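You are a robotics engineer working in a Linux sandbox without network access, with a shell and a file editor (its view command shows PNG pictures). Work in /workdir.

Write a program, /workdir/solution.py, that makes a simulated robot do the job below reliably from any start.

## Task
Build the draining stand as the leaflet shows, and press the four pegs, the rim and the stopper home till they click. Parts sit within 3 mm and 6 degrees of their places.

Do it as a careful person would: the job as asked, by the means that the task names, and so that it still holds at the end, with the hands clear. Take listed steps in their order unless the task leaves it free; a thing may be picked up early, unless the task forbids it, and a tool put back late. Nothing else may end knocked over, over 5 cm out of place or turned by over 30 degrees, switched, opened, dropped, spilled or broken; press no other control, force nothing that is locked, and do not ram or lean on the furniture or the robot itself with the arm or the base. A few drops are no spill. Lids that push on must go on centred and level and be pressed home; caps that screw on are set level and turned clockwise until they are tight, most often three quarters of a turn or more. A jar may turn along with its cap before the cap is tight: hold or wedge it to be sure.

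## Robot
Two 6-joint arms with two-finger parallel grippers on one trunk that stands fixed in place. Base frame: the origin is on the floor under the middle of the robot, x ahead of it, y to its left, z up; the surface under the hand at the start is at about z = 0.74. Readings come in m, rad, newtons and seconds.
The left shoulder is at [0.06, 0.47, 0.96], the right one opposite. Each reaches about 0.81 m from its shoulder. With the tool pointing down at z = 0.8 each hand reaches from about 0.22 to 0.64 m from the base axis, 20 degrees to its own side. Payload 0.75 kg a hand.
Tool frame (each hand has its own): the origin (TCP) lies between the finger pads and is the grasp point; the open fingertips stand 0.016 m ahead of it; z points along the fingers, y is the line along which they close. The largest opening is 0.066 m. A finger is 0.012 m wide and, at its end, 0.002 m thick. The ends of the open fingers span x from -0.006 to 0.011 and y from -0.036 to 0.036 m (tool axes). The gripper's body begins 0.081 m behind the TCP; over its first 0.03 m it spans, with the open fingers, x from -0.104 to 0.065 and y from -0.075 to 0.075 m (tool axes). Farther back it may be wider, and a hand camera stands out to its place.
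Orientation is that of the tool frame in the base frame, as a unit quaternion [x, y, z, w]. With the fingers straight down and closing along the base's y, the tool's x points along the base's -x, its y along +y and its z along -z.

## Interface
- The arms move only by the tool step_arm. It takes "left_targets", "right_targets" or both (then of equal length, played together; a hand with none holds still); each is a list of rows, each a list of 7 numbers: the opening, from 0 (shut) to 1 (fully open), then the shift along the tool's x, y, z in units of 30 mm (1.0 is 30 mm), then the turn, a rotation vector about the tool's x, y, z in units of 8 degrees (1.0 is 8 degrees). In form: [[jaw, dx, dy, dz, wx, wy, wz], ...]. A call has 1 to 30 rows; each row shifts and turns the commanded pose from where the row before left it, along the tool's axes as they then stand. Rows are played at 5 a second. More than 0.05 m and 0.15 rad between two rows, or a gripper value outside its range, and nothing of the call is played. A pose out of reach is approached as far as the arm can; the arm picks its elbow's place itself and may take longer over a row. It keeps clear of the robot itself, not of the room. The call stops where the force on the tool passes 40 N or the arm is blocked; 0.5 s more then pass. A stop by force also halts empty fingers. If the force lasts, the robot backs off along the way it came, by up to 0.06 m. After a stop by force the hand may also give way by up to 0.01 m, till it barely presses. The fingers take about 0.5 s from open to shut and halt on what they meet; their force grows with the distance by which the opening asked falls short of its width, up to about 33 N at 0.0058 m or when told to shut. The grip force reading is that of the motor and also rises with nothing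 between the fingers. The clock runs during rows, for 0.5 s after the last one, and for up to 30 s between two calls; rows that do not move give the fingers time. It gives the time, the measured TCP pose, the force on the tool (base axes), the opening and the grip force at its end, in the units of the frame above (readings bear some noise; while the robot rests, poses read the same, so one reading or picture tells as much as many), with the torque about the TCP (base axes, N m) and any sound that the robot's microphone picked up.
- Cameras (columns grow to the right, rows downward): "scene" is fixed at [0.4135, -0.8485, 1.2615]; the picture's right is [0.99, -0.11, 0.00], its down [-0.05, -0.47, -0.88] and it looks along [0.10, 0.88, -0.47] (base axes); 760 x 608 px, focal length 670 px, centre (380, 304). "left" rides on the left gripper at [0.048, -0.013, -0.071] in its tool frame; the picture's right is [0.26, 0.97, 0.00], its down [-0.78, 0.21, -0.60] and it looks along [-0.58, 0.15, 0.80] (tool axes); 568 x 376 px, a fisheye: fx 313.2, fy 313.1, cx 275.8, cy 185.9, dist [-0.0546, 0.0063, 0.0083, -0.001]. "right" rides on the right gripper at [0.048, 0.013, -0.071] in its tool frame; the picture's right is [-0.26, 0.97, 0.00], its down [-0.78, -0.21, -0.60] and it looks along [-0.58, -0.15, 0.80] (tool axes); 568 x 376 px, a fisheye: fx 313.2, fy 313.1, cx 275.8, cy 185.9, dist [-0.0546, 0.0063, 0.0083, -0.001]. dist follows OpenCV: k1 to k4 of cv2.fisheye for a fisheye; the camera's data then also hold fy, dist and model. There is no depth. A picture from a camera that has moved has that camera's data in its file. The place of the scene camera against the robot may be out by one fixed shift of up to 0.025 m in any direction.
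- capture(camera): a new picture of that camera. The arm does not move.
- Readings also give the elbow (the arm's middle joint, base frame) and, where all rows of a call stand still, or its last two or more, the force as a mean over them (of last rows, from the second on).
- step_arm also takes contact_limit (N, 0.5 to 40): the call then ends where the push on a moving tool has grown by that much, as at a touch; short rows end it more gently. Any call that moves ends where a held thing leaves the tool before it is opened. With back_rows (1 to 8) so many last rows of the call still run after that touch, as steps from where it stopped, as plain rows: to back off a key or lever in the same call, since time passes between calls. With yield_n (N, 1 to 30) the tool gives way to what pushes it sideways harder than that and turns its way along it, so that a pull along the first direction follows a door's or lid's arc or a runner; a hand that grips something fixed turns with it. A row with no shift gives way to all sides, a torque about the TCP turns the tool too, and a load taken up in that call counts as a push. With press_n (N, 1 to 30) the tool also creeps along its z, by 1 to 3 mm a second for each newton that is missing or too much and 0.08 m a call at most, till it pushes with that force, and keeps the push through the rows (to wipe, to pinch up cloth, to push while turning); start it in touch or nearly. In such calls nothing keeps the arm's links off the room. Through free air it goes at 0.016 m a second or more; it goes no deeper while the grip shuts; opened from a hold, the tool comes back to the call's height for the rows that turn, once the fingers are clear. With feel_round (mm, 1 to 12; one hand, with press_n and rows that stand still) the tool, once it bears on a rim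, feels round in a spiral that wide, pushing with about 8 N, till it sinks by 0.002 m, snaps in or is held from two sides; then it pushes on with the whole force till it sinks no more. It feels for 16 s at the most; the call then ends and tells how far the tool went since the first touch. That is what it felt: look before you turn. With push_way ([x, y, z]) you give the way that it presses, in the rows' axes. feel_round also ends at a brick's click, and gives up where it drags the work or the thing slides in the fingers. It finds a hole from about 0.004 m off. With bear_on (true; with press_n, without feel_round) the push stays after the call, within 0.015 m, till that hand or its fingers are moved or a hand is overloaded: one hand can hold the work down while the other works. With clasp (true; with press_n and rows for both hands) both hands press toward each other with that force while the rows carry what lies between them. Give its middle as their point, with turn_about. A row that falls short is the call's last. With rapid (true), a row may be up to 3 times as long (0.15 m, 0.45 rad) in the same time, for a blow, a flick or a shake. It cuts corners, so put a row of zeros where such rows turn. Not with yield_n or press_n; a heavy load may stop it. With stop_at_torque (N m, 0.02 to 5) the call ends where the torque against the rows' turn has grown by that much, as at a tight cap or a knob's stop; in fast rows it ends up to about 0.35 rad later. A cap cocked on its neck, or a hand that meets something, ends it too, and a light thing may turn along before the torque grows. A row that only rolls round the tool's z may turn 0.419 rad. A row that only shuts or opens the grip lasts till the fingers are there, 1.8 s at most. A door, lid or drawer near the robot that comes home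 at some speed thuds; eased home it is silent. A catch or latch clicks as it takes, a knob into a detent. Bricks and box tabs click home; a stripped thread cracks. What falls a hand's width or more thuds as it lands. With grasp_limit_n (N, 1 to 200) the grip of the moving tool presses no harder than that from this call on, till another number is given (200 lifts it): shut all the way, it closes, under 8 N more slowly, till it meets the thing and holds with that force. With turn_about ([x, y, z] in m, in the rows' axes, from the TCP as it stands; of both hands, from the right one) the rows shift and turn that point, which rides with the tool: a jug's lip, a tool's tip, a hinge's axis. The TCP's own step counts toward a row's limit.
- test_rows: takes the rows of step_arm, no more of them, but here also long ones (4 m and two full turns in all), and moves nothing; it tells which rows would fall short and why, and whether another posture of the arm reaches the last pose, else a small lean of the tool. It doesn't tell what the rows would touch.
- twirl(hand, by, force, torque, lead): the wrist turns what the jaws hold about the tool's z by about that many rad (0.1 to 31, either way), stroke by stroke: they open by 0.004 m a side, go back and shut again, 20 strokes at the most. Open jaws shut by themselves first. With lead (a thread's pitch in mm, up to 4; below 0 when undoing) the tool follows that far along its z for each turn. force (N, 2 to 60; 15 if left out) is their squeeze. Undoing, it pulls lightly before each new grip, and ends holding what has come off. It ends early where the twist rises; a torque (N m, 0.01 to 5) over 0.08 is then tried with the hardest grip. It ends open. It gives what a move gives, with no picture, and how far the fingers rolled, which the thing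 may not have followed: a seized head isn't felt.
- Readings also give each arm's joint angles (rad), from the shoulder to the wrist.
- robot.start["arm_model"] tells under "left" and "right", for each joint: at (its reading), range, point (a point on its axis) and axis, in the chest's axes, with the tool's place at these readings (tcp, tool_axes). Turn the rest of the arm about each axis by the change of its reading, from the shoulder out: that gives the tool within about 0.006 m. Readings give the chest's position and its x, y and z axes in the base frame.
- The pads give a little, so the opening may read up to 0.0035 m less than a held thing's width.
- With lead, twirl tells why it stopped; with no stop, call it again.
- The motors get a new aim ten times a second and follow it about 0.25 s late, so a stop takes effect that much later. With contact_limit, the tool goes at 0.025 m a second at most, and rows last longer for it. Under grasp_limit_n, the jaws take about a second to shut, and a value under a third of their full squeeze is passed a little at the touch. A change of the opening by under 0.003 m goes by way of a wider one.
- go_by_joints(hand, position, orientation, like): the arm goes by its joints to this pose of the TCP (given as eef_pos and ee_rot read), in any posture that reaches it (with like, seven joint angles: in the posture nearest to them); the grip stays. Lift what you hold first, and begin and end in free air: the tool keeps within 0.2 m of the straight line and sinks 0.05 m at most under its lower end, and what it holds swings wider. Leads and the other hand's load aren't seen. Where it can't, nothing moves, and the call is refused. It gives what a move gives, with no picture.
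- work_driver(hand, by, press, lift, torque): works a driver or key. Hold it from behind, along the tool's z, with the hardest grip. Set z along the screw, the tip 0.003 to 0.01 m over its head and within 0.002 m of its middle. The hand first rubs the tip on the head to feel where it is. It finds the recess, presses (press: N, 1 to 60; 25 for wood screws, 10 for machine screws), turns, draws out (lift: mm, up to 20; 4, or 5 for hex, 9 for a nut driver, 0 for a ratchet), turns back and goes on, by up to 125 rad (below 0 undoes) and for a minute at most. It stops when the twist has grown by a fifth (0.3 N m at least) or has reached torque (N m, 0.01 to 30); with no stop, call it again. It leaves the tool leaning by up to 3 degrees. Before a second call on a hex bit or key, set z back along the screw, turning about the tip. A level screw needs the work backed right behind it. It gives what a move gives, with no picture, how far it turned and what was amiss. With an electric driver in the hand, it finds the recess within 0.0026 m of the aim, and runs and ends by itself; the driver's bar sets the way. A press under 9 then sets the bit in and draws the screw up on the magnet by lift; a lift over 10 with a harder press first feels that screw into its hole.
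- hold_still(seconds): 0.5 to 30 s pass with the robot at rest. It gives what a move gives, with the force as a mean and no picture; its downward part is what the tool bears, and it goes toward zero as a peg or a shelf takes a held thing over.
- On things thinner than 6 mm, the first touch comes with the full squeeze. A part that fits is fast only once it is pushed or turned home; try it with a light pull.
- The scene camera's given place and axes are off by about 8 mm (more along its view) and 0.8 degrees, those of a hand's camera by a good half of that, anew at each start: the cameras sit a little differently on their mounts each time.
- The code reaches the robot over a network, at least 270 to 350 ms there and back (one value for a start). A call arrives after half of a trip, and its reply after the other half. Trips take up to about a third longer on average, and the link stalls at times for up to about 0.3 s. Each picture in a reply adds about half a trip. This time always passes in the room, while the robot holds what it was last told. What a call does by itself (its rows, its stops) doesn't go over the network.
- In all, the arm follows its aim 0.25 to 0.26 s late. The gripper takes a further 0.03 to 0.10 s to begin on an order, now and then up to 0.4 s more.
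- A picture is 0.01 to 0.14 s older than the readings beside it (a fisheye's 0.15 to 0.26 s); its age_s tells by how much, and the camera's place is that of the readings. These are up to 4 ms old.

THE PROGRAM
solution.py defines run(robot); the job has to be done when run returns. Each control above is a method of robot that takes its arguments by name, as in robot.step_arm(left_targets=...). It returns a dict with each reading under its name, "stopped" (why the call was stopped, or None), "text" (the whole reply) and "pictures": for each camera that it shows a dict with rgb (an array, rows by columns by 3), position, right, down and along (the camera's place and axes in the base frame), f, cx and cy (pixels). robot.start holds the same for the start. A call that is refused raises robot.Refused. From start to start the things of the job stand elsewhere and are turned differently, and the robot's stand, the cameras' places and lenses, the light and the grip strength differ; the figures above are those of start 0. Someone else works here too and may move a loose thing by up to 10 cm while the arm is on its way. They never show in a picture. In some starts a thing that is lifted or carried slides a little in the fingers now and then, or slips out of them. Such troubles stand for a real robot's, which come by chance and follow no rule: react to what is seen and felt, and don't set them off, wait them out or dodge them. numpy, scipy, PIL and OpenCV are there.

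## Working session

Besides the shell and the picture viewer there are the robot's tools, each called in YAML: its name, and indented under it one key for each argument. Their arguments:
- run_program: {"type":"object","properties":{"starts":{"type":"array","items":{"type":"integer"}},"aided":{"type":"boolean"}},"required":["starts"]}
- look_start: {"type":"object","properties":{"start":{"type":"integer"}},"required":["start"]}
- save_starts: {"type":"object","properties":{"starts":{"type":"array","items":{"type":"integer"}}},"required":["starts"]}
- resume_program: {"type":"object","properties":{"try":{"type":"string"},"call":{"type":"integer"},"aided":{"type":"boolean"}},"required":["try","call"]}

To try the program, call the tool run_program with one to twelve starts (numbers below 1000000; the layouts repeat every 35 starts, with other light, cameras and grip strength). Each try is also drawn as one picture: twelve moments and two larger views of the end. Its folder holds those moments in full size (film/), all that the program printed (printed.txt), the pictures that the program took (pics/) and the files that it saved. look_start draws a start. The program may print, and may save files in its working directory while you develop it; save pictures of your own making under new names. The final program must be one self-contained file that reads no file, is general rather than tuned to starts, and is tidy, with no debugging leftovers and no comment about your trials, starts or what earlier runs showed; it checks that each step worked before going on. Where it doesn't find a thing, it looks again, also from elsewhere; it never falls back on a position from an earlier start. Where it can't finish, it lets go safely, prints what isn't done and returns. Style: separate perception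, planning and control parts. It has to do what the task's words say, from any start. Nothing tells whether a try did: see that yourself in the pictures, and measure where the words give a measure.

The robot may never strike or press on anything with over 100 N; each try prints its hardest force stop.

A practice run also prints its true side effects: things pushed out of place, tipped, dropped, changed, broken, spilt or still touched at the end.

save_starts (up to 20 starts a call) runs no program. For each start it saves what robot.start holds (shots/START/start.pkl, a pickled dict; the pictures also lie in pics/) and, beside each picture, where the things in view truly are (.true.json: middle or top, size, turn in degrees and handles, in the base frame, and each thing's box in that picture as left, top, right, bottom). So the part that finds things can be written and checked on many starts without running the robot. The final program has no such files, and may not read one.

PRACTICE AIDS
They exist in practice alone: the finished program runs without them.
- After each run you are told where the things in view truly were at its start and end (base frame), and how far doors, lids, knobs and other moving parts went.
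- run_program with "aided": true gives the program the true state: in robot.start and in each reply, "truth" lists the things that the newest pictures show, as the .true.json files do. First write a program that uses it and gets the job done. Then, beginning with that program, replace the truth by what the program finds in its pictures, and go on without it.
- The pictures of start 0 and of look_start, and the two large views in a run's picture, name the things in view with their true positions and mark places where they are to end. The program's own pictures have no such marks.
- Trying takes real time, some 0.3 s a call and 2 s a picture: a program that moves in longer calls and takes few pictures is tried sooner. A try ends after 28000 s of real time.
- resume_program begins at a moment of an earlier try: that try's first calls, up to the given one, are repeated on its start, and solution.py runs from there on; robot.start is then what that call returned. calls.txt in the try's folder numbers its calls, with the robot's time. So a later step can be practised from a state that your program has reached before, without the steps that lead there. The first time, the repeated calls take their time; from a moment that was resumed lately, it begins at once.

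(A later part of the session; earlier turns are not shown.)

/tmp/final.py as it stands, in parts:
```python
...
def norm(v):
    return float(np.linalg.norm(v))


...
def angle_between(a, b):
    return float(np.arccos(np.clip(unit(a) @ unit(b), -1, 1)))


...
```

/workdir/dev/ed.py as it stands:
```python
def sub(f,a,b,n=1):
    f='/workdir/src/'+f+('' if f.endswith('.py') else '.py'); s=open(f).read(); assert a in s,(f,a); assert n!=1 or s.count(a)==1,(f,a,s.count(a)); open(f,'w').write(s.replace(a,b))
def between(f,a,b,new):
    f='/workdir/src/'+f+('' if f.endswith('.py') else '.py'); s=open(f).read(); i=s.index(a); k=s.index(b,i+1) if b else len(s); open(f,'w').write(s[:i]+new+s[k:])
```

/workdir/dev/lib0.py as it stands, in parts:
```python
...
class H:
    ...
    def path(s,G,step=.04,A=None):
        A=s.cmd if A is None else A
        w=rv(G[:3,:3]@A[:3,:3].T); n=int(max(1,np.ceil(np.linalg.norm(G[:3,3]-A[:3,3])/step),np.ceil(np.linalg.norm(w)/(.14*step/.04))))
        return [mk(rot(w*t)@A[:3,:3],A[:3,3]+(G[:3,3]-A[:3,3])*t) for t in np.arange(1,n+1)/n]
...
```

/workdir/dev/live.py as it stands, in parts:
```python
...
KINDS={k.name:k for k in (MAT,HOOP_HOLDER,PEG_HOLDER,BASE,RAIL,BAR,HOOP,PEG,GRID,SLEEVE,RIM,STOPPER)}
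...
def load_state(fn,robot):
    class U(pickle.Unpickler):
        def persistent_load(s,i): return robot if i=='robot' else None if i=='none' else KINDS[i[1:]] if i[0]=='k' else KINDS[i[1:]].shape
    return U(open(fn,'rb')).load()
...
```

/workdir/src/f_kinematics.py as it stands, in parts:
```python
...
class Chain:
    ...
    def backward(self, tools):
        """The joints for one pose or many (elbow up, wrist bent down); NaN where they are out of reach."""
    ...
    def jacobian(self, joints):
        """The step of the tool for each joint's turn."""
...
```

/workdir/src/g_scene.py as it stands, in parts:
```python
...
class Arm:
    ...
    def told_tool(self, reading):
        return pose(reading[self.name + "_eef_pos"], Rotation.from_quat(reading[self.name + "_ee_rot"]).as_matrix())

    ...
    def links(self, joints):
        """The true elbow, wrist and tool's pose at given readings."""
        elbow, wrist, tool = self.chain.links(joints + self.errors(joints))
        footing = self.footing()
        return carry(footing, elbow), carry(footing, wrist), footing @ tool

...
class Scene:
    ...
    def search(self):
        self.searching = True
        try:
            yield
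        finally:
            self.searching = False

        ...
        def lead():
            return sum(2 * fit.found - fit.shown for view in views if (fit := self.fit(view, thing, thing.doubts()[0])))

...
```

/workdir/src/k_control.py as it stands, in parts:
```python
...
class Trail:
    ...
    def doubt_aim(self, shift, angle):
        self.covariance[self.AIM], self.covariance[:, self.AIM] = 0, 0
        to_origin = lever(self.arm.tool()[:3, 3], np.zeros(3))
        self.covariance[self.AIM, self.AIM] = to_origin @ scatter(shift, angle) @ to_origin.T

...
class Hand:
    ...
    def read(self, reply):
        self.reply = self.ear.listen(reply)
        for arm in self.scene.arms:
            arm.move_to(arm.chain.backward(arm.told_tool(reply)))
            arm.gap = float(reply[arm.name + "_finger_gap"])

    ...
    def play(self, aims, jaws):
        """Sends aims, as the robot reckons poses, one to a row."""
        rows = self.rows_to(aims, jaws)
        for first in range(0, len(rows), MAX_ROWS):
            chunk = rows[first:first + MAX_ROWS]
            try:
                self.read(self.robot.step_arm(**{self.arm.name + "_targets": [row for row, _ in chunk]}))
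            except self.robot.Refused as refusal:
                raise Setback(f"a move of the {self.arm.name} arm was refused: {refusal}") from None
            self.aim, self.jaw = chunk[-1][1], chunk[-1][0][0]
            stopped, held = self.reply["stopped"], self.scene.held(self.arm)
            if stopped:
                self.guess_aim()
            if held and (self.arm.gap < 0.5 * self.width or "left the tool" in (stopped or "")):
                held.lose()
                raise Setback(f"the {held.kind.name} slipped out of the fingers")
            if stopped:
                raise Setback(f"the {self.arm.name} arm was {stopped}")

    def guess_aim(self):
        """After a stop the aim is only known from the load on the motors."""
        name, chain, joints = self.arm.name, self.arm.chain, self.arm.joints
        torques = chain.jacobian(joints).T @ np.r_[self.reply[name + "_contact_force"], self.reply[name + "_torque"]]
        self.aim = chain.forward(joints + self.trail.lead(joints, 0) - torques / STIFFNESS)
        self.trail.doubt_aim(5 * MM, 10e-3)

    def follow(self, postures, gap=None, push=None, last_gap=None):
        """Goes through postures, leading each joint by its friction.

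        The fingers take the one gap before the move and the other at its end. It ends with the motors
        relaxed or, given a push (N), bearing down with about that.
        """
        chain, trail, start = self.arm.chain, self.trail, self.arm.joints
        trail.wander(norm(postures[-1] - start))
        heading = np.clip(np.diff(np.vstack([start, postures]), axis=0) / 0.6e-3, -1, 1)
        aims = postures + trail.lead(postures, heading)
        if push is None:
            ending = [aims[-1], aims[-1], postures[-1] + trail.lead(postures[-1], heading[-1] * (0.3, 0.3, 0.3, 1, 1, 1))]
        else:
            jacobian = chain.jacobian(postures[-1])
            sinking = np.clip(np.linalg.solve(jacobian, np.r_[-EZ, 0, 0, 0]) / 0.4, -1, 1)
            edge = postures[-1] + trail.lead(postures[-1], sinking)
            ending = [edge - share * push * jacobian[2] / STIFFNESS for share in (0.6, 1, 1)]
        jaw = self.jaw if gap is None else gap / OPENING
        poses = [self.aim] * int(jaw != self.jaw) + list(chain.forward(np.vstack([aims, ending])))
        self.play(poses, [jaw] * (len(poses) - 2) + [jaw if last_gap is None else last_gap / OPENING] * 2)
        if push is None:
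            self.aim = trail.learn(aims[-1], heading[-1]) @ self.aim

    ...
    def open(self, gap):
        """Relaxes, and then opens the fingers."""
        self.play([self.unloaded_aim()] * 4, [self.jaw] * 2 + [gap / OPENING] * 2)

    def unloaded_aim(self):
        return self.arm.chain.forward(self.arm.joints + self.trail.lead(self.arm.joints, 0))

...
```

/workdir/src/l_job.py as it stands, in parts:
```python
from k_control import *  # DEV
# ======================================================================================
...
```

```bash
cd /workdir/dev; cat > q.py <<'EOF'
from live import *
for run in ('014_start38','015_start48','015_start51','017_start51','018_start82','020_start120'):
    d='/workdir/runs/'+run; log=rec.read(d+'/log.pkl'); tr=[l for l in open(d+'/trail.txt') if ' odd ' in l]
    cps=sorted(glob.glob(d+'/cp*.pkl')); B=load_state(cps[0],None); base=int(tr[0].split()[0])-3 if int(tr[0].split()[0])>30 else 0
    for n,(nm,kw,r) in enumerate(log[:-2]):
        if nm=='step_arm' and isinstance(r,dict) and r.get('stopped'):
            s='left' if 'left_targets' in kw else 'right'; arm=getattr(B.scene,s); hand=B.crew.hands[arm]; ch=arm.chain
            q=ch.backward(arm.told_tool(r)); J=ch.jacobian(q)
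            tq=J.T@np.r_[r[s+'_contact_force'],r[s+'_torque']]
            print(run,n,r['stopped'][20:50],'\n   torque term',J@(-tq/STIFFNESS)*1e3,'sag term',J@hand.trail.lead(q,0)*1e3)
            if not base: print('   ',[l.strip() for l in tr if n<int(l.split()[0]) and s in l][:2])
EOF
timeout 500 python q.py | cut -c1-250
```

```text
014_start38 41 ft hand): the held thing left  
   torque term [-14.77  12.48 -15.72  68.8   55.18  -5.3 ] sag term [  3.31  -4.84  18.55 -28.85 -19.67  -0.27]
    ['43 left odd 20.0 [ -9.83   7.71 -12.41  59.86  47.2   -0.57]', '44 left odd 4.3 [-4.36 -1.55 -1.44 42.73 43.01 -4.76]']
015_start48 42 ft hand): the held thing left  
   torque term [ 18.47  -6.75   8.37 -36.42 -70.32  -1.24] sag term [  3.38  -2.1    9.54 -12.35 -19.82  -0.08]
    ['44 left odd 27.2 [ 15.45  -3.46  10.08 -43.08 -81.45   3.89]', '45 left odd 6.6 [  7.07   3.49   5.74 -30.81 -70.88   5.19]']
015_start48 181 ft hand): the held thing left  
   torque term [  8.39   4.35   4.92   1.36 -29.12  -2.16] sag term [  4.68  -2.7   17.   -15.81 -27.36   0.06]
    ['182 left odd 2.0 [  4.47   3.95   5.56   2.52 -26.72  -5.68]', '184 left odd 1.0 [ 1.25  0.83  1.56 -3.63 -8.62  1.11]']
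015_start48 243 ft hand): the force on the too 
   torque term [-3.01  0.51 -5.7  -3.18 14.56  7.77] sag term [  4.15   0.8    7.37   3.79 -19.9    0.1 ]
    ['244 left odd 0.8 [-2.99 -0.12 -5.55 -7.29 14.39 -1.6 ]', '247 left odd 0.2 [-9.5  -0.65 -8.54 -4.85 34.45 -3.5 ]']
015_start48 246 ft hand): the force on the too 
   torque term [-8.71  0.51 -7.75 -0.12 35.   -3.32] sag term [  4.17   0.62   7.87   3.06 -20.8   -0.04]
    ['247 left odd 0.2 [-9.5  -0.65 -8.54 -4.85 34.45 -3.5 ]', '249 left odd 17.6 [-15.44  -3.39 -14.73  -2.68  42.63  -3.89]']
015_start48 633 ft hand): the force on the too 
   torque term [-6.87  7.29 -5.52 -4.2  13.52 38.82] sag term [  3.12  -0.82   5.59  -3.65 -16.4    0.18]
    ['634 left odd 1.2 [  4.07   2.02   1.29  -6.61 -21.48  11.05]']
015_start51 198 ght hand): the held thing left 
   torque term [  5.5    5.06  10.58  25.39 -26.84   0.71] sag term [  5.23   3.84  20.3   22.98 -29.43   1.25]
    ['200 right odd 5.1 [  5.14   5.09  13.9   28.86 -25.7    1.42]', '201 right odd 0.8 [-0.83  0.02  1.27 12.8  -8.71 -1.62]']
017_start51 34 ght hand): the held thing left 
   torque term [  2.92   4.99   5.01  21.02 -15.2   -7.69] sag term [  5.57   3.86  20.04  20.55 -29.15  -0.44]
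018_start82 68 eft hand): the held thing left 
   torque term [-24.48   0.22  -5.33  35.13  61.88 -56.28] sag term [  3.75  -2.9   15.59 -18.76 -24.05   1.1 ]
    ['70 left odd 15.9 [-16.46  -3.82 -17.16  39.43  71.44 -57.84]', '71 left odd 9.3 [-11.39  -6.32  -3.43  36.8   56.79 -53.07]']
020_start120 42 ft hand): the held thing left  
   torque term [  24.35   -9.13   14.34  -45.08 -103.62   -0.8 ] sag term [  4.62  -2.05  13.28 -12.27 -27.58  -0.6 ]
    ['44 left odd 41.1 [  19.55   -5.79   13.26  -45.9  -104.     -0.82]', '45 left odd 11.5 [  8.89   0.56   9.05 -38.43 -99.53  -3.49]']
020_start120 229 ft hand): the held thing left  
   torque term [  23.41   -5.14   13.23  -19.08 -110.01  -12.77] sag term [  2.78  -0.65  12.24  -6.77 -27.97  -0.55]
    ['231 left odd 48.5 [  19.19   -5.03   12.34  -15.77 -120.71  -11.25]', '232 left odd 13.8 [  15.66   -5.41    8.68  -21.25 -116.01  -14.89]']
```

```bash
cd /workdir/dev; cat > q.py <<'EOF'
from ed import *
sub('k_control','''            if stopped:
                self.guess_aim()
''','''            if stopped:
                self.aim = self.unloaded_aim()
                self.trail.doubt_aim(4 * MM, 10e-3)
''',1)
between('k_control','    def guess_aim(self):','    def follow(self','')
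EOF
cat ed.py; python q.py; sed -n '/def play/,/def follow/p' ../src/k_control.py; awk '/checkpoint hoop/{c++} c>=1 && /checkpoint grid/{exit} c>=1' ../runs/020_start107/say.txt | cut -c1-170 | head -150
```

```text
def sub(f,a,b,n=1):
    f='/workdir/src/'+f+('' if f.endswith('.py') else '.py'); s=open(f).read(); assert a in s,(f,a); assert n!=1 or s.count(a)==1,(f,a,s.count(a)); open(f,'w').write(s.replace(a,b))
def between(f,a,b,new):
    f='/workdir/src/'+f+('' if f.endswith('.py') else '.py'); s=open(f).read(); i=s.index(a); k=s.index(b,i+1) if b else len(s); open(f,'w').write(s[:i]+new+s[k:])
    def play(self, aims, jaws):
        """Sends aims, as the robot reckons poses, one to a row."""
        rows = self.rows_to(aims, jaws)
        for first in range(0, len(rows), MAX_ROWS):
            chunk = rows[first:first + MAX_ROWS]
            try:
                self.read(self.robot.step_arm(**{self.arm.name + "_targets": [row for row, _ in chunk]}))
            except self.robot.Refused as refusal:
                raise Setback(f"a move of the {self.arm.name} arm was refused: {refusal}") from None
            self.aim, self.jaw = chunk[-1][1], chunk[-1][0][0]
            stopped, held = self.reply["stopped"], self.scene.held(self.arm)
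            if stopped:
                self.aim = self.unloaded_aim()
                self.trail.doubt_aim(4 * MM, 10e-3)
            if held and (self.arm.gap < 0.5 * self.width or "left the tool" in (stopped or "")):
                held.lose()
                raise Setback(f"the {held.kind.name} slipped out of the fingers")
            if stopped:
                raise Setback(f"the {self.arm.name} arm was {stopped}")

    def follow(self, postures, gap=None, push=None, last_gap=None):
104 == checkpoint hoop real 524 cpu 43
104  grip hoop left cost 1.4 (0, 0, 86) lean 26 gap 25
108    settle [ 0.72 -0.01  0.74]
109    gripped 7.2 of 8
111    held 0.95 gap 7.2
113    watch 0.00 -> 0.92
116    over ['base', 'hoop']: miss 2.93 h 34.0 tilt 2.6 l0.93 r0.47 F [-0.8  2.   1.1] gap 7.1
117    settle [ 1.04  1.35 -0.19  1.04  1.44 -0.21]
118    settle [-0.73  0.07 -0.08 -0.73  0.17 -0.1 ]
118    aligned: miss 0.75 h 20.4 tilt 0.1  F [-7.5  9.5 -3.7] gap 7.1
119    pecked: miss 4.50 h 17.4 tilt 0.7  F [ 14.3 -16.2   7. ] gap 7.1
121    settle [-0.85  0.63 -2.77 -0.85  0.56 -3.08]
122    settle [ 0.19 -0.05  0.71  0.19  0.08  0.95]
122    aligned: miss 0.21 h 21.5 tilt 0.1  F [ 13.  -14.2  -1.1] gap 7.1
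123    pecked: miss 3.30 h 17.4 tilt 0.7  F [ 6.9 -9.   4.4] gap 7.1
125    settle [-0.92  1.38 -2.5  -0.92  1.37 -2.68]
126    settle [ 0.41 -0.89  2.04  0.4  -0.81  2.13]
127    settle [ 0.31  0.76 -0.18  0.31  0.77 -0.07]
127    aligned: miss 0.83 h 20.4 tilt 0.1  F [-1.   0.9 -1.2] gap 7.1
128    pecked: miss 3.23 h 17.2 tilt 0.7  F [-0.9  1.6  3.5] gap 7.1
129 SETBACK the hoop does not enter its seat
132    watch 0.00 -> 0.88
135    over ['base', 'hoop']: miss 4.77 h 33.8 tilt 1.5 l0.98 r0.64 F [ 0.7 -1.7  0.8] gap 7.1
136    settle [-0.44 -1.41 -2.2  -0.44 -1.64 -2.06]
137    settle [ 1.25 -1.03  3.    1.25 -1.03  3.09]
138    settle [ 1.53  1.77 -2.19  1.53  1.95 -1.95]
138    aligned: miss 2.48 h 18.5 tilt 0.3  F [ 10.  -11.    1.4] gap 7.1
139    pecked: miss 2.66 h 16.8 tilt 0.7  F [-7.3  8.8  0.7] gap 7.2
141    settle [0.16 1.54 3.07 0.16 1.54 3.16]
142    settle [-0.86 -0.41 -2.44 -0.85 -0.57 -2.49]
143    settle [ 0.54 -0.12  1.3   0.53 -0.    1.5 ]
143    aligned: miss 0.96 h 22.0 tilt 0.2  F [ 6.5 -7.5 -1.6] gap 7.2
144    pecked: miss 2.12 h 17.0 tilt 0.4  F [-14.6  17.4  -1.3] gap 7.2
146    settle [ 1.46 -0.44 -2.94  1.46 -0.34 -2.9 ]
147    settle [1.06 0.07 0.98 1.06 0.19 1.16]
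148    settle [ 0.03  0.23 -0.56  0.03  0.11 -0.65]
148    aligned: miss 0.82 h 19.9 tilt 0.2  F [ 5.6 -5.4  2.3] gap 7.2
149    pecked: miss 3.58 h 17.1 tilt 0.7  F [ 6.7 -7.9  4.8] gap 7.2
150 SETBACK the hoop does not enter its seat
153    watch 0.00 -> 0.60
156    over ['base', 'hoop']: miss 7.48 h 33.7 tilt 4.5 l0.98 r0.99 F [-6.7  7.2 -2.2] gap 7.2
157    settle [-1.02 -1.36  2.   -1.02 -1.34  2.03]
158    settle [ 0.56 -0.47  1.11  0.56 -0.42  1.27]
159    settle [-0.43  2.37 -1.14 -0.44  2.39 -1.6 ]
159    aligned: miss 2.43 h 19.4 tilt 0.5  F [-8.8 12.3 -3.4] gap 7.2
160    pecked: miss 2.32 h 17.2 tilt 0.5  F [ 2.3 -3.   4.2] gap 7.2
162    settle [-0.42  2.07 -0.54 -0.42  2.28 -0.86]
163    settle [ 0.7   0.14 -0.61  0.7   0.21 -0.46]
164    settle [ 0.02 -1.03  0.5   0.02 -0.99  0.65]
164    aligned: miss 2.21 h 21.1 tilt 0.2  F [ 5.  -6.6  0.8] gap 7.2
165    pecked: miss 4.59 h 17.0 tilt 0.8  F [ 1.3 -1.7  3.2] gap 6.9
167    settle [-0.7   1.38 -0.54 -0.7   1.44 -0.72]
168    settle [0.08 1.25 0.87 0.07 1.37 0.83]
169    settle [-0.98  0.27 -1.79 -0.97  0.04 -2.06]
169    aligned: miss 1.57 h 18.7 tilt 0.3  F [-8.1 10.7 -2.8] gap 6.9
170    pecked: miss 1.70 h 16.0 tilt 0.5  F [ 2.9 -3.5  1.6] gap 7.3
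171 SETBACK the hoop does not enter its seat
175    over ['base', 'hoop']: miss 2.52 h 30.9 tilt 1.3 l1.00 r0.99 F [-0.5  1.   0.3] gap 7.3
176    settle [-0.23  0.16 -0.14 -0.22 -0.06 -0.26]
176    aligned: miss 0.28 h 20.4 tilt 0.2  F [ 6.4 -7.6 -1.4] gap 7.3
177    pecked: miss 1.05 h 15.9 tilt 0.5  F [-11.2  14.8  -0.8] gap 7.2
179    settle [-0.49 -0.65  3.47 -0.49 -0.46  3.4 ]
180    settle [-0.2   1.29 -1.17 -0.2   1.4  -1.36]
181    settle [ 0.52 -0.77  0.67  0.51 -0.65  0.75]
181    aligned: miss 2.47 h 21.3 tilt 0.0  F [-2.   2.5 -0.5] gap 7.2
182    pecked: miss 4.91 h 17.4 tilt 0.5  F [ 3.6 -4.   6.1] gap 7.2
184    settle [-0.83  0.13 -0.   -0.82 -0.02  0.01]
185    settle [ 0.   -1.57 -0.99 -0.   -1.41 -1.19]
186    settle [ 0.59  0.84 -3.19  0.58  1.04 -3.23]
186    aligned: miss 1.66 h 17.3 tilt 0.2  F [ 10.8 -13.7  -1.5] gap 7.2
187    pecked: miss 2.28 h 16.5 tilt 0.8  F [ 6.5 -9.   4.9] gap 7.2
188 SETBACK the hoop does not enter its seat
192    over ['base', 'hoop']: miss 5.11 h 35.0 tilt 3.0 l1.00 r0.99 F [-6.1  7.4 -0.1] gap 7.2
193    settle [-1.46 -0.33 -0.56 -1.45 -0.45 -0.76]
194    settle [-0.8  -0.65 -0.35 -0.8  -0.63 -0.58]
195    settle [ 0.47 -0.76  0.79  0.47 -0.65  0.82]
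195    aligned: miss 0.89 h 21.3 tilt 0.2  F [-0.1 -0.5  0. ] gap 7.2
196    pecked: miss 3.52 h 16.1 tilt 0.5  F [ 5.  -8.2  5.6] gap 7.3
198    settle [-0.23 -0.21 -1.37 -0.23 -0.08 -1.49]
199    settle [-0.54  0.3  -0.   -0.55  0.35 -0.25]
199    aligned: miss 1.72 h 20.5 tilt 0.3  F [ 5.1 -7.3 -3.1] gap 7.3
200    pecked: miss 1.43 h 9.6 tilt 0.1  F [ 7.5 -9.2  2.1] gap 7.2
201    press 3: miss 0.26 h -0.6 tilt 0.3  F [-3.8  5.1 10.6] gap 7.3
205    left True False rel [35.15 37.1   7.71]: miss 0.76 h 0.4 tilt 0.3 l0.72 r0.96 
205 == checkpoint hoop real 937 cpu 52
205  grip hoop left cost 1.0 (0, 0, 86) lean 27 gap 25
209    settle [1.13 0.37 1.01]
210    gripped 7.1 of 8
212    held 1.00 gap 7.0
213    watch 0.47 -> 0.64
215    over ['base', 'hoop']: miss 3.56 h 34.2 tilt 1.3 l1.00 r0.96 F [ 1.8 -2.   1.5] gap 7.0
216    settle [ 0.78 -0.2  -0.05  0.78 -0.26 -0.18]
217    settle [-0.94 -0.13  0.04 -0.94 -0.11 -0.09]
218    settle [-0.87 -0.12 -1.17 -0.87 -0.14 -1.3 ]
218    aligned: miss 0.88 h 19.3 tilt 0.2  F [-0.9  0.5 -3.3] gap 7.0
219    pecked: miss 2.64 h 17.2 tilt 0.8  F [ 0.  -0.4  4.3] gap 7.0
221    settle [-1.56  0.99  0.21 -1.56  1.16  0.02]
222    settle [-0.08  0.19  0.82 -0.08  0.36  0.76]
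222    aligned: miss 0.36 h 21.3 tilt 0.2  F [-8.9  8.2 -1.1] gap 7.0
223    pecked: miss 1.50 h 15.4 tilt 0.3  F [-0.3  0.3  2.7] gap 7.0
225    settle [-0.4   0.13  1.89 -0.4   0.32  1.8 ]
226    settle [ 1.89 -0.27  1.62  1.89 -0.23  2.29]
227    settle [ 0.51  1.88 -2.85  0.51  1.83 -3.07]
227    aligned: miss 1.95 h 17.6 tilt 0.3  F [ 4.8 -4.3  0.6] gap 7.0
228    pecked: miss 1.27 h 15.3 tilt 0.3  F [ 1.9 -1.8  3. ] gap 7.0
229 SETBACK the hoop does not enter its seat
231    watch 0.47 -> 0.76
234    over ['base', 'hoop']: miss 3.63 h 32.8 tilt 1.1 l1.00 r0.70 F [ 2.5 -2.9  0.4] gap 7.0
235    settle [-0.55  0.98  0.9  -0.55  1.25  0.97]
236    settle [ 0.75 -1.4  -0.2   0.75 -1.21 -0.14]
237    settle [ 0.32  0.36 -0.49  0.31  0.64 -0.3 ]
237    aligned: miss 0.71 h 20.2 tilt 0.1  F [ 10.1 -10.   -0.2] gap 7.0
238    pecked: miss 1.26 h 16.3 tilt 0.4  F [-0.2 -0.2  3.3] gap 7.0
240    settle [ 0.75  1.11 -0.93  0.75  1.28 -0.74]
241    settle [ 1.15 -0.07  1.47  1.15  0.04  1.65]
242    settle [-0.44 -0.2   0.83 -0.44 -0.25  0.76]
242    aligned: miss 0.63 h 21.3 tilt 0.1  F [-4.2  4.6  0.9] gap 7.0
243    pecked: miss 5.03 h 16.7 tilt 0.7  F [ 6.4 -9.4  6. ] gap 7.1
245    settle [-1.33 -0.92  1.53 -1.33 -0.75  1.27]
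246    settle [0.84 1.31 0.23 0.84 1.47 0.26]
247    settle [-1.54  0.05  0.5  -1.54 -0.12  0.27]
247    aligned: miss 2.05 h 21.0 tilt 0.3  F [ 0.5 -0.8 -1. ] gap 7.1
248    pecked: miss 4.04 h 17.2 tilt 0.9  F [ 12.  -12.7   6.1] gap 7.1
249 SETBACK the hoop does not enter its seat
251    watch 0.00 -> 0.71
255    over ['base', 'hoop']: miss 7.05 h 31.4 tilt 3.6 l1.00 r0.98 F [ 8.3 -9.4  2.4] gap 7.1
256    settle [-1.15 -0.27 -0.93 -1.15 -0.35 -1.01]
257    settle [-1.72  0.95  0.88 -1.73  1.15  0.42]
258    settle [0.15 1.33 1.47 0.15 1.38 1.5 ]
258    aligned: miss 1.38 h 22.0 tilt 0.3  F [-9.4 11.3 -1.4] gap 7.1
259    pecked: miss 1.28 h 11.7 tilt 0.1  F [ 7.1 -8.1  1.8] gap 7.1
260    press 3: miss 0.54 h -0.4 tilt 0.3  F [ 3.5 -3.2 12.3] gap 7.1
264    left True False rel [ 8.16 37.61  7.7 ]: miss 0.95 h 0.3 tilt 0.2 l0.70 r0.71 
264 == checkpoint hoop real 1146 cpu 60
264  grip hoop left cost 0.8 (0, 0, 86) lean 20 gap 25
266    MOVED hoop [ 1.03 -0.09 -0.67 -0.01  0.24 -0.37] 60 0.83 -> 69 0.92
268    settle [-0.3  -0.21 -0.32]
269    gripped 7.0 of 8
271    held 1.00 gap 6.9
274    over ['base', 'hoop']: miss 1.34 h 36.3 tilt 1.8 l0.95 r0.83 F [-3.3  1.3  0.4] gap 6.9
275    settle [-0.86  1.69  0.43 -0.87  1.93  0.26]
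276    settle [ 0.2  -0.05 -0.08  0.2  -0.17  0.24]
276    aligned: miss 0.26 h 20.7 tilt 0.2  F [-9.   8.  -1.9] gap 6.9
277    pecked: miss 1.11 h 7.5 tilt 0.2  F [ 10.  -10.2   1.3] gap 6.9
278    press 3: miss 0.26 h -0.7 tilt 0.2  F [ 0.4  0.2 12.3] gap 6.9
282    left True False rel [-20.12  35.65   6.99]: miss 1.05 h -0.1 tilt 0.8 l0.99 r0.85 
282 == checkpoint hoop real 1208 cpu 61
282  grip hoop left cost 0.3 (0, 0, 86) lean 20 gap 25
284    MOVED hoop holder [-1.49 -0.92  0.02 -0.   -0.   -0.65] 300 0.83 -> 335 0.93
286    settle [-1.26 -0.2   0.05]
```

```bash
cd /workdir/dev; cat ../src/j_grasping.py
```

```text
from i_planning import *  # DEV
# ======================================================================================
# Planning, part 3: how to grip a thing so that it can be both picked up and put in its place.
# ======================================================================================

DOWNWARD = turn(EY * np.pi)
HOVER = 45 * MM
LEANS = np.r_[np.arange(-170, 181, 10), -45, 45, -135, 135] * DEG


@dataclass
class Grasp:
    """A pose of the tool in a thing's frame, and the opening with which the fingers come to it."""
    arm: Arm
    hold: Hold
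    tool: np.ndarray
    gap: float
    cost: float = 0.0

    @property
    def width(self):
        return self.hold.width * MM


def spins(kind):
    """The turns about its axis after which a part fits as well as before."""
    count = 24 if kind.round else kind.folds
    return pose(rotation=about_z(np.arange(count) * 2 * np.pi / count))


def gripping(hold, leans, half_turns=0):
    """The poses of the tool, in a thing's frame, that take a hold at some leans."""
    point = pose(np.array(hold.point) * MM, hold.axes @ hold.skew @ about_z(half_turns * np.pi) @ about_y(leans) @ DOWNWARD)
    return point @ pose((-PINCH[0], 0, hold.depth * MM - FINGER_END))


def openings(hold):
    return [min((hold.width + spare) * MM, OPENING) for spare in (17, 9)]


def awkwardness(arm, tools, rise):
    """The cost of the postures at poses of the tool and straight above them; infinite where out of reach."""
    low, high = arm.solve(tools), arm.solve(shifted(tools, rise * EZ))
    fine = within_limits(arm, low) & within_limits(arm, high) & (tools[..., 2, 2] < -0.15) & (np.abs(tools[..., 2, 1]) < 0.85) \
        & (np.abs(high - low).max(axis=-1) < 0.7)
    lean = np.arccos(np.clip(-tools[..., 2, 2], -1, 1))
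    return np.where(fine, strain(arm, np.nan_to_num(low)) + 0.3 * strain(arm, np.nan_to_num(high)) + 0.8 * lean ** 2, np.inf)


def ways_out(tools):
    """The ways on which open fingers can leave a thing: straight up, or back along themselves."""
    return np.broadcast_to(EZ, tools[..., :3, 2].shape), -tools[..., :3, 2]


def gaps_along(room, tools, ways, shares):
    """The clearances at some shares of the way from each of some poses of the tool to where it hovers."""
    postures = room.arm.solve(shifted(tools[:, None], HOVER * ways[:, None] * np.array(shares)[:, None])).reshape(-1, 6)
    return np.where(np.isnan(postures).any(axis=1), -FAR, room.clearance(np.nan_to_num(postures))).reshape(len(tools), -1)


def way_out(room):
    """The way on which an empty hand leaves where it is: up, unless it would catch on something there."""
    tools = room.arm.tool()[None]
    up, back = (gaps_along(room, tools, ways, np.linspace(0.1, 1, 10)).min() for ways in ways_out(tools))
    return ways_out(tools)[int(up < min(back, 2 * MM) - 1.5 * MM)][0]


def tightness(room, tools, ways, least):
    """The cost of having little room at poses of the tool and on some ways from them; infinite with less than the least."""
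    gaps = gaps_along(room, tools, ways, (0, 0.3, 1))
    fine = gaps.min(axis=1) > least
    if fine.any():
        fine[fine] = gaps_along(room, tools[fine], ways[fine], (0.15, 0.47, 0.65, 0.82)).min(axis=1) > least
    return np.where(fine, 0.5 * ramp(-gaps[:, 0], -4 * MM, 0) + 0.5 * ramp(-gaps[:, 1], -5 * MM, 0), np.inf)


def cheapest(room, tools, costs, least, leaving):
    """The index and the whole cost of the best among poses of the tool, for coming down to them or for leaving them."""
    best = (None, np.inf)
    order = np.argsort(costs)[:np.isfinite(costs).sum()]
    for batch in np.array_split(order, len(order) // 4 + 1):
        if not len(batch) or costs[batch[0]] > best[1] - 0.3:
            break
        up, back = ways_out(tools[batch])
        total = costs[batch] + tightness(room, tools[batch], up, least)
        if leaving and np.isinf(total).all():
            total = costs[batch] + tightness(room, tools[batch], back, least) + 0.3
        if total.min() < best[1]:
            best = (batch[np.argmin(total)], total.min())
    return best


def shuts_freely(scene, arm, thing, tools, hold):
    """At which poses of the tool the fingertips meet nothing but a thing as they shut on a hold of it."""
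    room, gaps = Room(scene, arm, ignore=(thing,), alone=True), np.linspace(hold.width * MM, openings(hold)[0], 4)
    room.points = np.vstack([points[points[:, 2] > 5 * MM] for points, _ in (gripper_points(arm, gap) for gap in gaps[:-1])])
    room.radii = np.zeros(len(room.points))
    return room.around(tools).min(axis=1) > -1.5 * MM


def release_gap(width):
    return min(width + 8 * MM, OPENING)


def choose_grasp(scene, arm, thing, places, source, holds, beat, margin):
    """The best grasp of a thing, at its pose or at source, with which it can be put at one of some places; None if there is none."""
    kind, source, families = thing.kind, thing.pose if source is None else source, []
    holds = holds or kind.holds + kind.fallen_holds * bool(source[2, 2] < 0.95)
    for hold, half_turns in itertools.product(holds, range(2 if kind is BASE else 1)):
        tools = spins(kind) @ gripping(hold, LEANS, half_turns)[:, None]
        picks = source @ tools
        pick_costs = awkwardness(arm, picks, HOVER)
        able = hold.cost + pick_costs.min(axis=1) < beat
        if able.any():
            puts = (places[:, None] @ tools[able, None]).reshape(able.sum(), -1, 4, 4) if len(places) else picks[able]
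            put_costs = awkwardness(arm, puts, HOVER + kind.entry * MM) if len(places) else np.zeros(puts.shape[:2])
            families += [(hold.cost + costs[0].min() + costs[1].min(), hold, *poses, costs) for poses, costs in
                         zip(zip(picks[able], puts), zip(pick_costs[able], put_costs))]
    best, rooms = None, {}

    def room(gap, putting):
        if (gap, putting) not in rooms:
            rooms[gap, putting] = Room(scene, arm, gap, scene.stand() if putting and kind is BASE else (thing,), alone=True)
            rooms[gap, putting].obstacles += [(thing.shape, place) for place in (places if putting else [source])]
        return rooms[gap, putting]

    for least, hold, picks, puts, costs in sorted(families, key=lambda family: family[0]):
        if least >= (best.cost - 0.4 if best else beat):
            break
        reached = np.flatnonzero(np.isfinite(costs[0]))
        costs[0][reached[~shuts_freely(scene, arm, thing, picks[reached], hold)]] = np.inf
        put_cost = cheapest(room(release_gap(hold.width * MM), True), puts, costs[1], margin, True)[1] if len(places) else 0
        for narrow, gap in enumerate(openings(hold) if np.isfinite(put_cost) else ()):
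            k, pick_cost = cheapest(room(gap, False), picks, costs[0], margin, False)
            cost = hold.cost + pick_cost + put_cost + 0.3 * narrow
            if cost < (best.cost if best else beat):
                best = Grasp(arm, hold, inverse(source) @ picks[k], gap, cost)
    return best


def choose_placing(scene, thing, place):
    """Of a place for a held thing and its like turns, the one that its arm can best put it at; None if there is none."""
    arm, kind = thing.holder, thing.kind
    options = place @ spins(kind)
    tools = options @ inverse(thing.unknown.value)
    costs = awkwardness(arm, tools, HOVER + kind.entry * MM) + 0.05 * np.nan_to_num(np.abs(arm.solve(tools) - arm.joints).max(axis=1))
    room = Room(scene, arm, release_gap(arm.gap), load=False, alone=True)
    room.obstacles.append((thing.shape, place))
    k, _ = cheapest(room, tools, costs, -1.5 * MM, True)
    return None if k is None else options[k]


def choose_landing(scene, thing, places):
    """The first of some places on the table at which a held thing can be let go, and how far above it; (None, 0) if there is none."""
    for place, drop in ((place, drop * MM) for place in places for drop in (0, 4, 8, 13)):
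        chosen = choose_placing(scene, thing, shifted(place, drop * EZ))
        if chosen is not None:
            return shifted(chosen, -drop * EZ), drop
    return None, 0


def best_grasp(scene, thing, places, source=None, holds=None, beat=np.inf, margin=0.8 * MM):
    """The best grasp of a thing with either of the free arms."""
    best, at = None, (thing.pose if source is None else source)[:3, 3]
    for arm in sorted(scene.free_arms(), key=lambda each: norm(each.chain.shoulder - at)):
        best = choose_grasp(scene, arm, thing, places, source, holds, best.cost - 0.3 if best else beat, margin) or best
    return best


def any_grasp(scene, thing):
    """A grasp that gets a thing out of a tight spot, if need be askew and with the fingers brushing what lies beside it."""
    kind, holds = thing.kind, thing.kind.holds + thing.kind.fallen_holds
    holds += tuple(replace(hold, cost=hold.cost + abs(angle) / 20, skew=about(angle * DEG)) for hold in holds
                   for about in [about_x] * (kind is not HOOP) + [about_z] * (not kind.round) for angle in (-18, 18, -32, 32))
    return best_grasp(scene, thing, (), holds=holds) or best_grasp(scene, thing, (), holds=holds, margin=-2 * MM)


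# ======================================================================================
# Planning, part 4: where the base should stand for a step, and where things can be put aside.
# ======================================================================================


ELBOW_ROOM = Shape([], [Tube(0, 110, -50, 100)])        # kept free round a thing that is to be picked up


def gap_between(shape, place, bodies):
    """The distance of a thing from the nearest of some others."""
    points, gaps = carry(place, shape.skin[::2]), [1.0]
    for other, other_place in bodies:
        if norm(carry(other_place, other.middle) - carry(place, shape.middle)) < other.size + shape.size + 0.06:
            gaps.append(other.distance(carry(inverse(other_place), points)).min())
    return min(gaps)


def lanes(scene, shift):
    """The room that the base sweeps on its way, ahead or back and then sideways, as obstacles."""
    block = carry(scene.base.pose, corners(*BASE.shape.high[:2] / MM, 0, 100) * MM)
    stops = [block, block + shift * EX, block + shift]
    return [(Shape([], [Hull(np.vstack(leg))]), np.eye(4)) for leg in zip(stops, stops[1:])]


def in_the_way(scene, shift):
    """The things that the base would run into."""
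    swept, standing = lanes(scene, shift), lanes(scene, 0 * shift)
    return [thing for thing in scene.known(scene.mat, *scene.stand()) if not (thing.holder or thing.rests_on)
            and (gap := gap_between(thing.shape, thing.pose, swept)) < 5 * MM
            and gap < gap_between(thing.shape, thing.pose, standing) - 1 * MM]


def haul_grasp(scene, shift):
    """The best grasp of a wall of the base that lies across its way; pulling is better than pushing."""
    place = scene.base.pose
    facing = [unit(place[:3, :3] @ np.multiply(hold.point, (1, 1, 0))) @ unit(shift) for hold in WALL_HOLDS]
    holds = [replace(hold, cost=0.5 * (1 - way)) for hold, way in zip(WALL_HOLDS, facing) if abs(way) > 0.7]
    return best_grasp(scene, scene.base, shifted(place, shift)[None], holds=holds)


def legs_of(shift):
    return [leg for leg in (shift * EX, shift * EY) if norm(leg)]


def can_haul(scene, shift):
    before, possible = scene.belief.state(), True
    with scene.without(in_the_way(scene, shift)):
        for leg in legs_of(shift):
            possible = possible and haul_grasp(scene, leg) is not None
            scene.shake(scene.stand(), np.zeros((6, 6)), pose(leg))
    scene.belief.restore(before)
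    return possible


def seat_effort(scene, arm, step, earlier, shifts):
    """How awkward a step is at best after each of some shifts of the base, with only the stand and some earlier steps' parts in the way."""
    kind, efforts = step.part.kind, [np.full(len(shifts), 6.0)]
    turned = step.release_place @ spins(kind)[::2 if kind.round else 1, None]
    for hold in kind.holds:
        room = Room(scene, arm, release_gap(hold.width * MM), load=False, alone=True)
        room.obstacles = [(thing.shape, thing.pose) for thing in scene.stand()] + [(other.part.shape, other.place) for other in earlier]
        tools = (turned @ gripping(hold, LEANS[np.abs(LEANS) < 1.1])).reshape(-1, 4, 4)
        tools = shifted(tools[room.around(tools).min(axis=1) > 0], shifts[:, None])
        efforts.append(hold.cost + awkwardness(arm, tools, HOVER + kind.entry * MM).min(axis=1, initial=np.inf))
    return np.min(efforts, axis=0)


def choose_shift(scene, steps):
    """By how much the base is best slid for some steps; it is to stay on the mat."""
    slack = (inverse(scene.mat.pose) @ scene.base.pose)[0, 3] - BASE.shape.high[1] + MAT.shape.high[0] - 6 * MM
    backs = [0.0] + [way for way in (0.5 * slack, slack) if way > 0.025] if slack > -0.015 else [slack]
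    sideways = [0.0] + [side * way for way in (0.03, 0.045, 0.07, 0.1, 0.13) for side in (1, -1)]
    shifts = np.array([(-x, y, 0) for x in backs for y in sideways])
    efforts = np.array([np.min([seat_effort(scene, arm, step, steps[:number], shifts) for arm in near_arms(scene, step.part)], axis=0)
                        for number, step in enumerate(steps)]) ** 2
    costs = efforts.max(axis=0) + 0.5 * efforts.mean(axis=0) + 0.8 * np.count_nonzero(shifts, axis=1)
    costs += [sum(np.inf if thing in scene.holders else 0.5 for thing in in_the_way(scene, shift)) for shift in shifts]
    return next((shifts[k] for k in np.argsort(costs) if np.isfinite(costs[k]) and can_haul(scene, shifts[k])), np.zeros(3))


def free_spots(scene, thing, rotations, keep_out, users):
    """Poses in which a thing would rest flat and clear of all else; first those that are handy for some arms that may use it."""
    shape, mat = thing.shape, scene.mat.pose
    bodies = scene.bodies(thing, scene.mat) + scene.surroundings() + lanes(scene, np.zeros(3))
    bringers, options = near_arms(scene, thing), []
    for x, y in itertools.product(np.arange(-0.14, 0.25, 0.025), np.arange(-0.5, 0.53, 0.025)):
        at = carry(mat, (x, y, 0))
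        stretch = [max(min(norm((at - arm.chain.shoulder)[:2]) for arm in arms) - 0.48, 0) for arms in (bringers, users)]
        options.append((np.dot((3, 2), stretch) + 0.6 * norm(at - thing.middle) + 0.6 * norm(at - scene.base.middle), at))
    for _, at in sorted(options, key=lambda option: option[0]):
        if min(other.distance(carry(inverse(place), at[None] + 10 * MM * EZ))[0] for other, place in bodies) < 30 * MM:
            continue
        for rotation in rotations:
            place = resting(shape, rotation, at[0], at[1], scene.level(at))
            outline = carry(place, corners(*(shape.high - shape.middle)[:2] / MM + 6, 0, shape.high[2] / MM) * MM)
            around = (outline[:, None] + corners(20, 20, 0, 0) * MM * (scene.level(at) < MAT_TOP)).reshape(-1, 3)
            on_table = carry(inverse(mat), outline)[:, 0].min() > -MAT.shape.high[0] - 5 * MM
            if on_table and np.ptp(scene.level(around)) == 0 and gap_between(shape, place, bodies) > 24 * MM \
                    and gap_between(shape, place, keep_out) > 15 * MM:
                yield place


def staging_ways(thing):
    """The ways up in which a thing may be let go, none less upright than it is, each with the way up in which it then rests."""
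    kind, upright = thing.kind, thing.pose[2, 2]
    ways = [(rest, rest) for number, rest in enumerate(kind.rests) if number == 0 or rest[2, 2] > upright - 0.3]
    return ways + [(about_x(kind.topples), UPRIGHT)] * bool(kind.topples and upright < 0.5)


def plan_staging(scene, thing, seat, keep_out=(), straight_on=False):
    """The cost, a grasp and a free spot for putting a thing aside; if it is to go straight on to its seat, the cost is that of both moves."""
    kind, users = thing.kind, arms_near(scene, seat[:3, 3], 0.06)
    best, least = (np.inf, None, None), best_grasp(scene, thing, ())
    for number, (way, rest) in enumerate(staging_ways(thing) if least else ()):
        yaws = [0] if kind.round and abs(way[2, 2]) > 0.9 else np.arange(0, 180 if way[2, 2] > 0.9 else 360, 30) * DEG
        for tried, place in enumerate(itertools.islice(free_spots(scene, thing, about_z(np.array(yaws)) @ way, keep_out, users), 0, 750, 5)):
            if best[0] < least.cost + 0.3 or (best[1] and tried >= 30):
                break
            level, reach = scene.level(place[:3, 3]), min(norm(place[:3, 3] - arm.chain.shoulder) for arm in users)
            cost = 0.2 * number + 0.4 * (level < MAT_TOP) + 3 * max(reach - 0.6, 0)
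            first = best_grasp(scene, thing, place[None], beat=best[0] - cost - 0.2)
            if first and straight_on:
                landed = resting(kind.shape, place[:3, :3] @ way.T @ rest, *carry(place, kind.shape.middle)[:2], level)
                second = best_grasp(scene, thing, seat[None], landed, beat=best[0] - cost - first.cost)
                cost += second.cost if second else np.inf
            if first and cost + first.cost < best[0]:
                best = (cost + first.cost, first, place)
    return best


def entangled(scene, thing):
    """Whether a loose thing lies on the base or against something else."""
    return not thing.rests_on and gap_between(thing.shape, thing.pose, scene.bodies(thing, scene.mat) + lanes(scene, np.zeros(3))) < 4 * MM


def crowding(scene, thing):
    """The fewest of its nearest neighbours without which a thing could be picked up."""
    loose = [other for other in scene.known(thing, scene.mat, *scene.holders, *scene.stand()) if not other.holder]
    nearest = sorted(loose, key=lambda other: norm(other.middle - thing.middle))[:4]
    for group in (group for count in range(5) for group in itertools.combinations(nearest, count)):
        with scene.without(group):
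            if best_grasp(scene, thing, (), beat=3):
                return group
    return ()


# ======================================================================================
# Planning, part 5: the steps of the leaflet.
# ======================================================================================


def feet_of(kind, place):
    """The points on which a part stands at a pose."""
    return carry(place, np.array(kind.feet) * MM)


@dataclass(eq=False)
class Step:
    """A part and its seat on the base. The parts of the carriers form that seat."""
    base: Thing
    part: Thing
    seat: np.ndarray
    carriers: tuple = ()
    clicked: bool = False
    presses: int = 0            # how often the part has been pushed with all the force that is used

    @property
    def done(self):
        return self.part.rests_on is self.base

    @property
    def place(self):
        """Where the part belongs, given how the carriers have come to sit."""
        drifts = [step.part.middle - carry(step.place, step.part.shape.middle) for step in self.carriers]
        return shifted(self.base.pose @ self.seat, np.mean(drifts or [np.zeros(3)], axis=0).clip(-1.5 * MM, 1.5 * MM) * (1, 1, 0))

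    @property
    def release_place(self):
        return shifted(self.place, self.part.kind.drop * MM * EZ)

    def errors(self, place=None):
        """How far the part's feet are beside their places, how far the higher one is above its place, and how much it leans."""
        kind, place = self.part.kind, self.part.pose if place is None else place
        feet, homes = feet_of(kind, place), feet_of(kind, self.place)
        offsets = min(feet - homes, feet - homes[::-1], key=norm)
        return np.linalg.norm(offsets[:, :2], axis=1).max(), offsets[:, 2].max(), angle_between(place[:3, 2], EZ)

    @property
    def height(self):
        return self.errors()[1]

    @property
    def engaged(self):
        """Whether the part has passed the mouth of its seat."""
        beside, above, lean = self.errors()
        return beside < 5 * MM and above < (self.part.kind.entry - 4) * MM and lean < 8 * DEG

    @property
    def home(self):
        return self.home_at(self.part.pose)

    def home_at(self, place):
        beside, above, lean = self.errors(place)
        return beside < 2.8 * MM and abs(above) < 2.8 * MM and lean < 5 * DEG

    @property
    def fast(self):
        """Whether a part that clicks has done so, or has stood several hard pushes without."""
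        return self.clicked or not self.part.kind.clicks or self.presses >= 3

    def tool(self, turned, height):
        """The tool's pose that holds the part some millimetres above its seat, turned as it is in a given pose."""
        kind = self.part.kind
        shift = feet_of(kind, self.place).mean(axis=0) - feet_of(kind, turned).mean(axis=0) + height * MM * EZ
        return shifted(turned, shift) @ inverse(self.part.unknown.value)

    def nearest_place(self):
        """Of the like poses in which the part is home, the one nearest to its present pose."""
        kind, now = self.part.kind, self.part.pose
        if kind.round:
            return pose(self.place[:3, 3], turn_between(now[:3, 2], EZ) @ now[:3, :3])
        return min(self.place @ spins(kind), key=lambda option: norm(difference(option, now)[3:]))


def shows_home(scene, view, step):
    """Whether a view shows a step's part clearly, and at home."""
    fit = scene.fit(view, step.part, step.part.doubts()[0])
    return convincing(fit) and fit.agreement > 0.65 and step.home_at(fit.pose)


def arms_near(scene, point, leeway):
    """The arm that is nearest to a point, and the other one too if it is about as near."""
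    reach = {arm: norm(arm.chain.shoulder - point) for arm in scene.arms}
    return [arm for arm in sorted(reach, key=reach.get) if reach[arm] < min(reach.values()) + leeway]


def near_arms(scene, thing):
    """The arm that holds a thing, or else those that are near it."""
    return [thing.holder] if thing.holder else arms_near(scene, thing.middle, 0.15)


def gone_astray(scene, step, later):
    """Whether a step's part has fallen on the side of an arm for which a later seat would be even farther off."""
    shoulder = near_arms(scene, step.part)[0].chain.shoulder
    return step.part.toppled and norm(step.place[:3, 3] - shoulder) < norm(later.place[:3, 3] - shoulder)


def leaflet(scene):
    """The steps in the leaflet's order, in three stretches; for each stretch the base may stand elsewhere."""
    def steps(parts, seats, carriers=()):
        shoulder = near_arms(scene, parts[0])[0].chain.shoulder
        parts = sorted(parts, key=lambda part: (not part.found, norm(part.middle - scene.base.middle)))
        seats = sorted(seats, key=lambda place: -norm((scene.base.pose @ place)[:3, 3] - shoulder))
        return [Step(scene.base, part, place, carriers) for part, place in zip(parts, seats)]

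    rails, sleeve, bar = steps(scene.rails, RAIL_SEATS), steps([scene.sleeve], [SLEEVE_SEAT]), steps([scene.bar], [BAR_SEAT])
    return [rails + steps(scene.hoops, HOOP_SEATS, rails),
            steps([scene.grid], [GRID_SEAT]) + sleeve + steps([scene.rim], [RIM_SEAT], sleeve) + steps([scene.stopper], [STOPPER_SEAT]),
            bar + steps(scene.pegs, PEG_SEATS, bar)]
```

```bash
cd /workdir/dev; cat > pk.py <<'EOF'
"""pecks per insertion against the posture"""
from live import *
import re
rows=[]
for d in sorted(sum((glob.glob(f'/workdir/runs/{a}*') for a in sys.argv[1:]),[])):
    if not os.path.exists(d+'/log.pkl'): continue
    log=rec.read(d+'/log.pkl'); B=load_state(sorted(glob.glob(d+'/cp*.pkl'))[0],None); say=open(d+'/say.txt').read().splitlines(); kind=None
    for l in say:
        m=re.search(r'checkpoint (.*) real',l)
        if m: kind=m.group(1)
        m=re.search(r'^(\d+) +pecked: miss ([\d.]+) h ([-\d.]+)',l)
        if m:
            n=int(m.group(1)); nm,kw,r=log[n]; s='left' if 'left_targets' in kw else 'right'; arm=getattr(B.scene,s)
            q=arm.chain.backward(arm.told_tool(r)); span=norm(arm.chain.links(q)[1]-arm.chain.shoulder)
            ok=float(m.group(3))<KINDS[kind].entry-3
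            rows.append((d[-12:],kind,s,span,q[4],q[3],angle_between(arm.told_tool(r)[:3,2],-EZ)/DEG,ok,float(m.group(2))))
    del log
pickle.dump(rows,open('/tmp/pk.pkl','wb'))
for kind in sorted({r[1] for r in rows}):
    print(kind)
    for lo,hi in ((0,.45),(.45,.5),(.5,.53),(.53,.55),(.55,.565),(.565,.575),(.575,.585),(.585,.62)):
        x=[r for r in rows if r[1]==kind and lo<=r[3]<hi]
        if x: print(f'   {lo}-{hi}: n {len(x)} ok {np.mean([r[7] for r in x]):.2f} lean {np.mean([r[6] for r in x]):.0f}')
EOF
timeout 560 python pk.py 018 020
```

```text
grid
   0.45-0.5: n 1 ok 1.00 lean 31
   0.5-0.53: n 1 ok 1.00 lean 19
   0.53-0.55: n 10 ok 1.00 lean 16
   0.55-0.565: n 12 ok 0.83 lean 25
   0.565-0.575: n 3 ok 0.67 lean 45
hoop
   0.5-0.53: n 1 ok 1.00 lean 3
   0.53-0.55: n 49 ok 0.96 lean 14
   0.55-0.565: n 94 ok 0.79 lean 21
   0.565-0.575: n 37 ok 0.59 lean 26
   0.575-0.585: n 11 ok 0.27 lean 31
   0.585-0.62: n 3 ok 0.67 lean 25
peg
   0-0.45: n 2 ok 1.00 lean 52
   0.5-0.53: n 6 ok 1.00 lean 29
   0.53-0.55: n 35 ok 0.94 lean 22
   0.55-0.565: n 46 ok 0.96 lean 31
   0.565-0.575: n 11 ok 0.82 lean 40
   0.575-0.585: n 5 ok 0.20 lean 53
   0.585-0.62: n 3 ok 0.67 lean 60
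peg bar
   0-0.45: n 1 ok 1.00 lean 1
   0.45-0.5: n 11 ok 0.82 lean 2
   0.5-0.53: n 8 ok 0.75 lean 4
   0.53-0.55: n 6 ok 1.00 lean 5
   0.55-0.565: n 6 ok 0.67 lean 2
   0.565-0.575: n 1 ok 1.00 lean 22
   0.575-0.585: n 2 ok 1.00 lean 2
rail
   0.5-0.53: n 4 ok 0.75 lean 6
   0.53-0.55: n 15 ok 1.00 lean 11
   0.55-0.565: n 22 ok 0.77 lean 17
   0.565-0.575: n 11 ok 0.91 lean 29
   0.575-0.585: n 2 ok 1.00 lean 31
   0.585-0.62: n 6 ok 0.67 lean 30
rim
   0.5-0.53: n 1 ok 1.00 lean 32
   0.53-0.55: n 9 ok 1.00 lean 15
   0.55-0.565: n 12 ok 1.00 lean 20
   0.565-0.575: n 2 ok 1.00 lean 37
sleeve
   0.5-0.53: n 2 ok 1.00 lean 39
   0.53-0.55: n 10 ok 1.00 lean 26
   0.55-0.565: n 10 ok 1.00 lean 21
   0.565-0.575: n 1 ok 1.00 lean 30
stopper
   0-0.45: n 1 ok 1.00 lean 45
   0.45-0.5: n 1 ok 1.00 lean 1
   0.5-0.53: n 6 ok 1.00 lean 2
   0.53-0.55: n 10 ok 1.00 lean 13
   0.55-0.565: n 4 ok 1.00 lean 10
   0.565-0.575: n 3 ok 0.67 lean 9
   0.575-0.585: n 1 ok 1.00 lean 28
```

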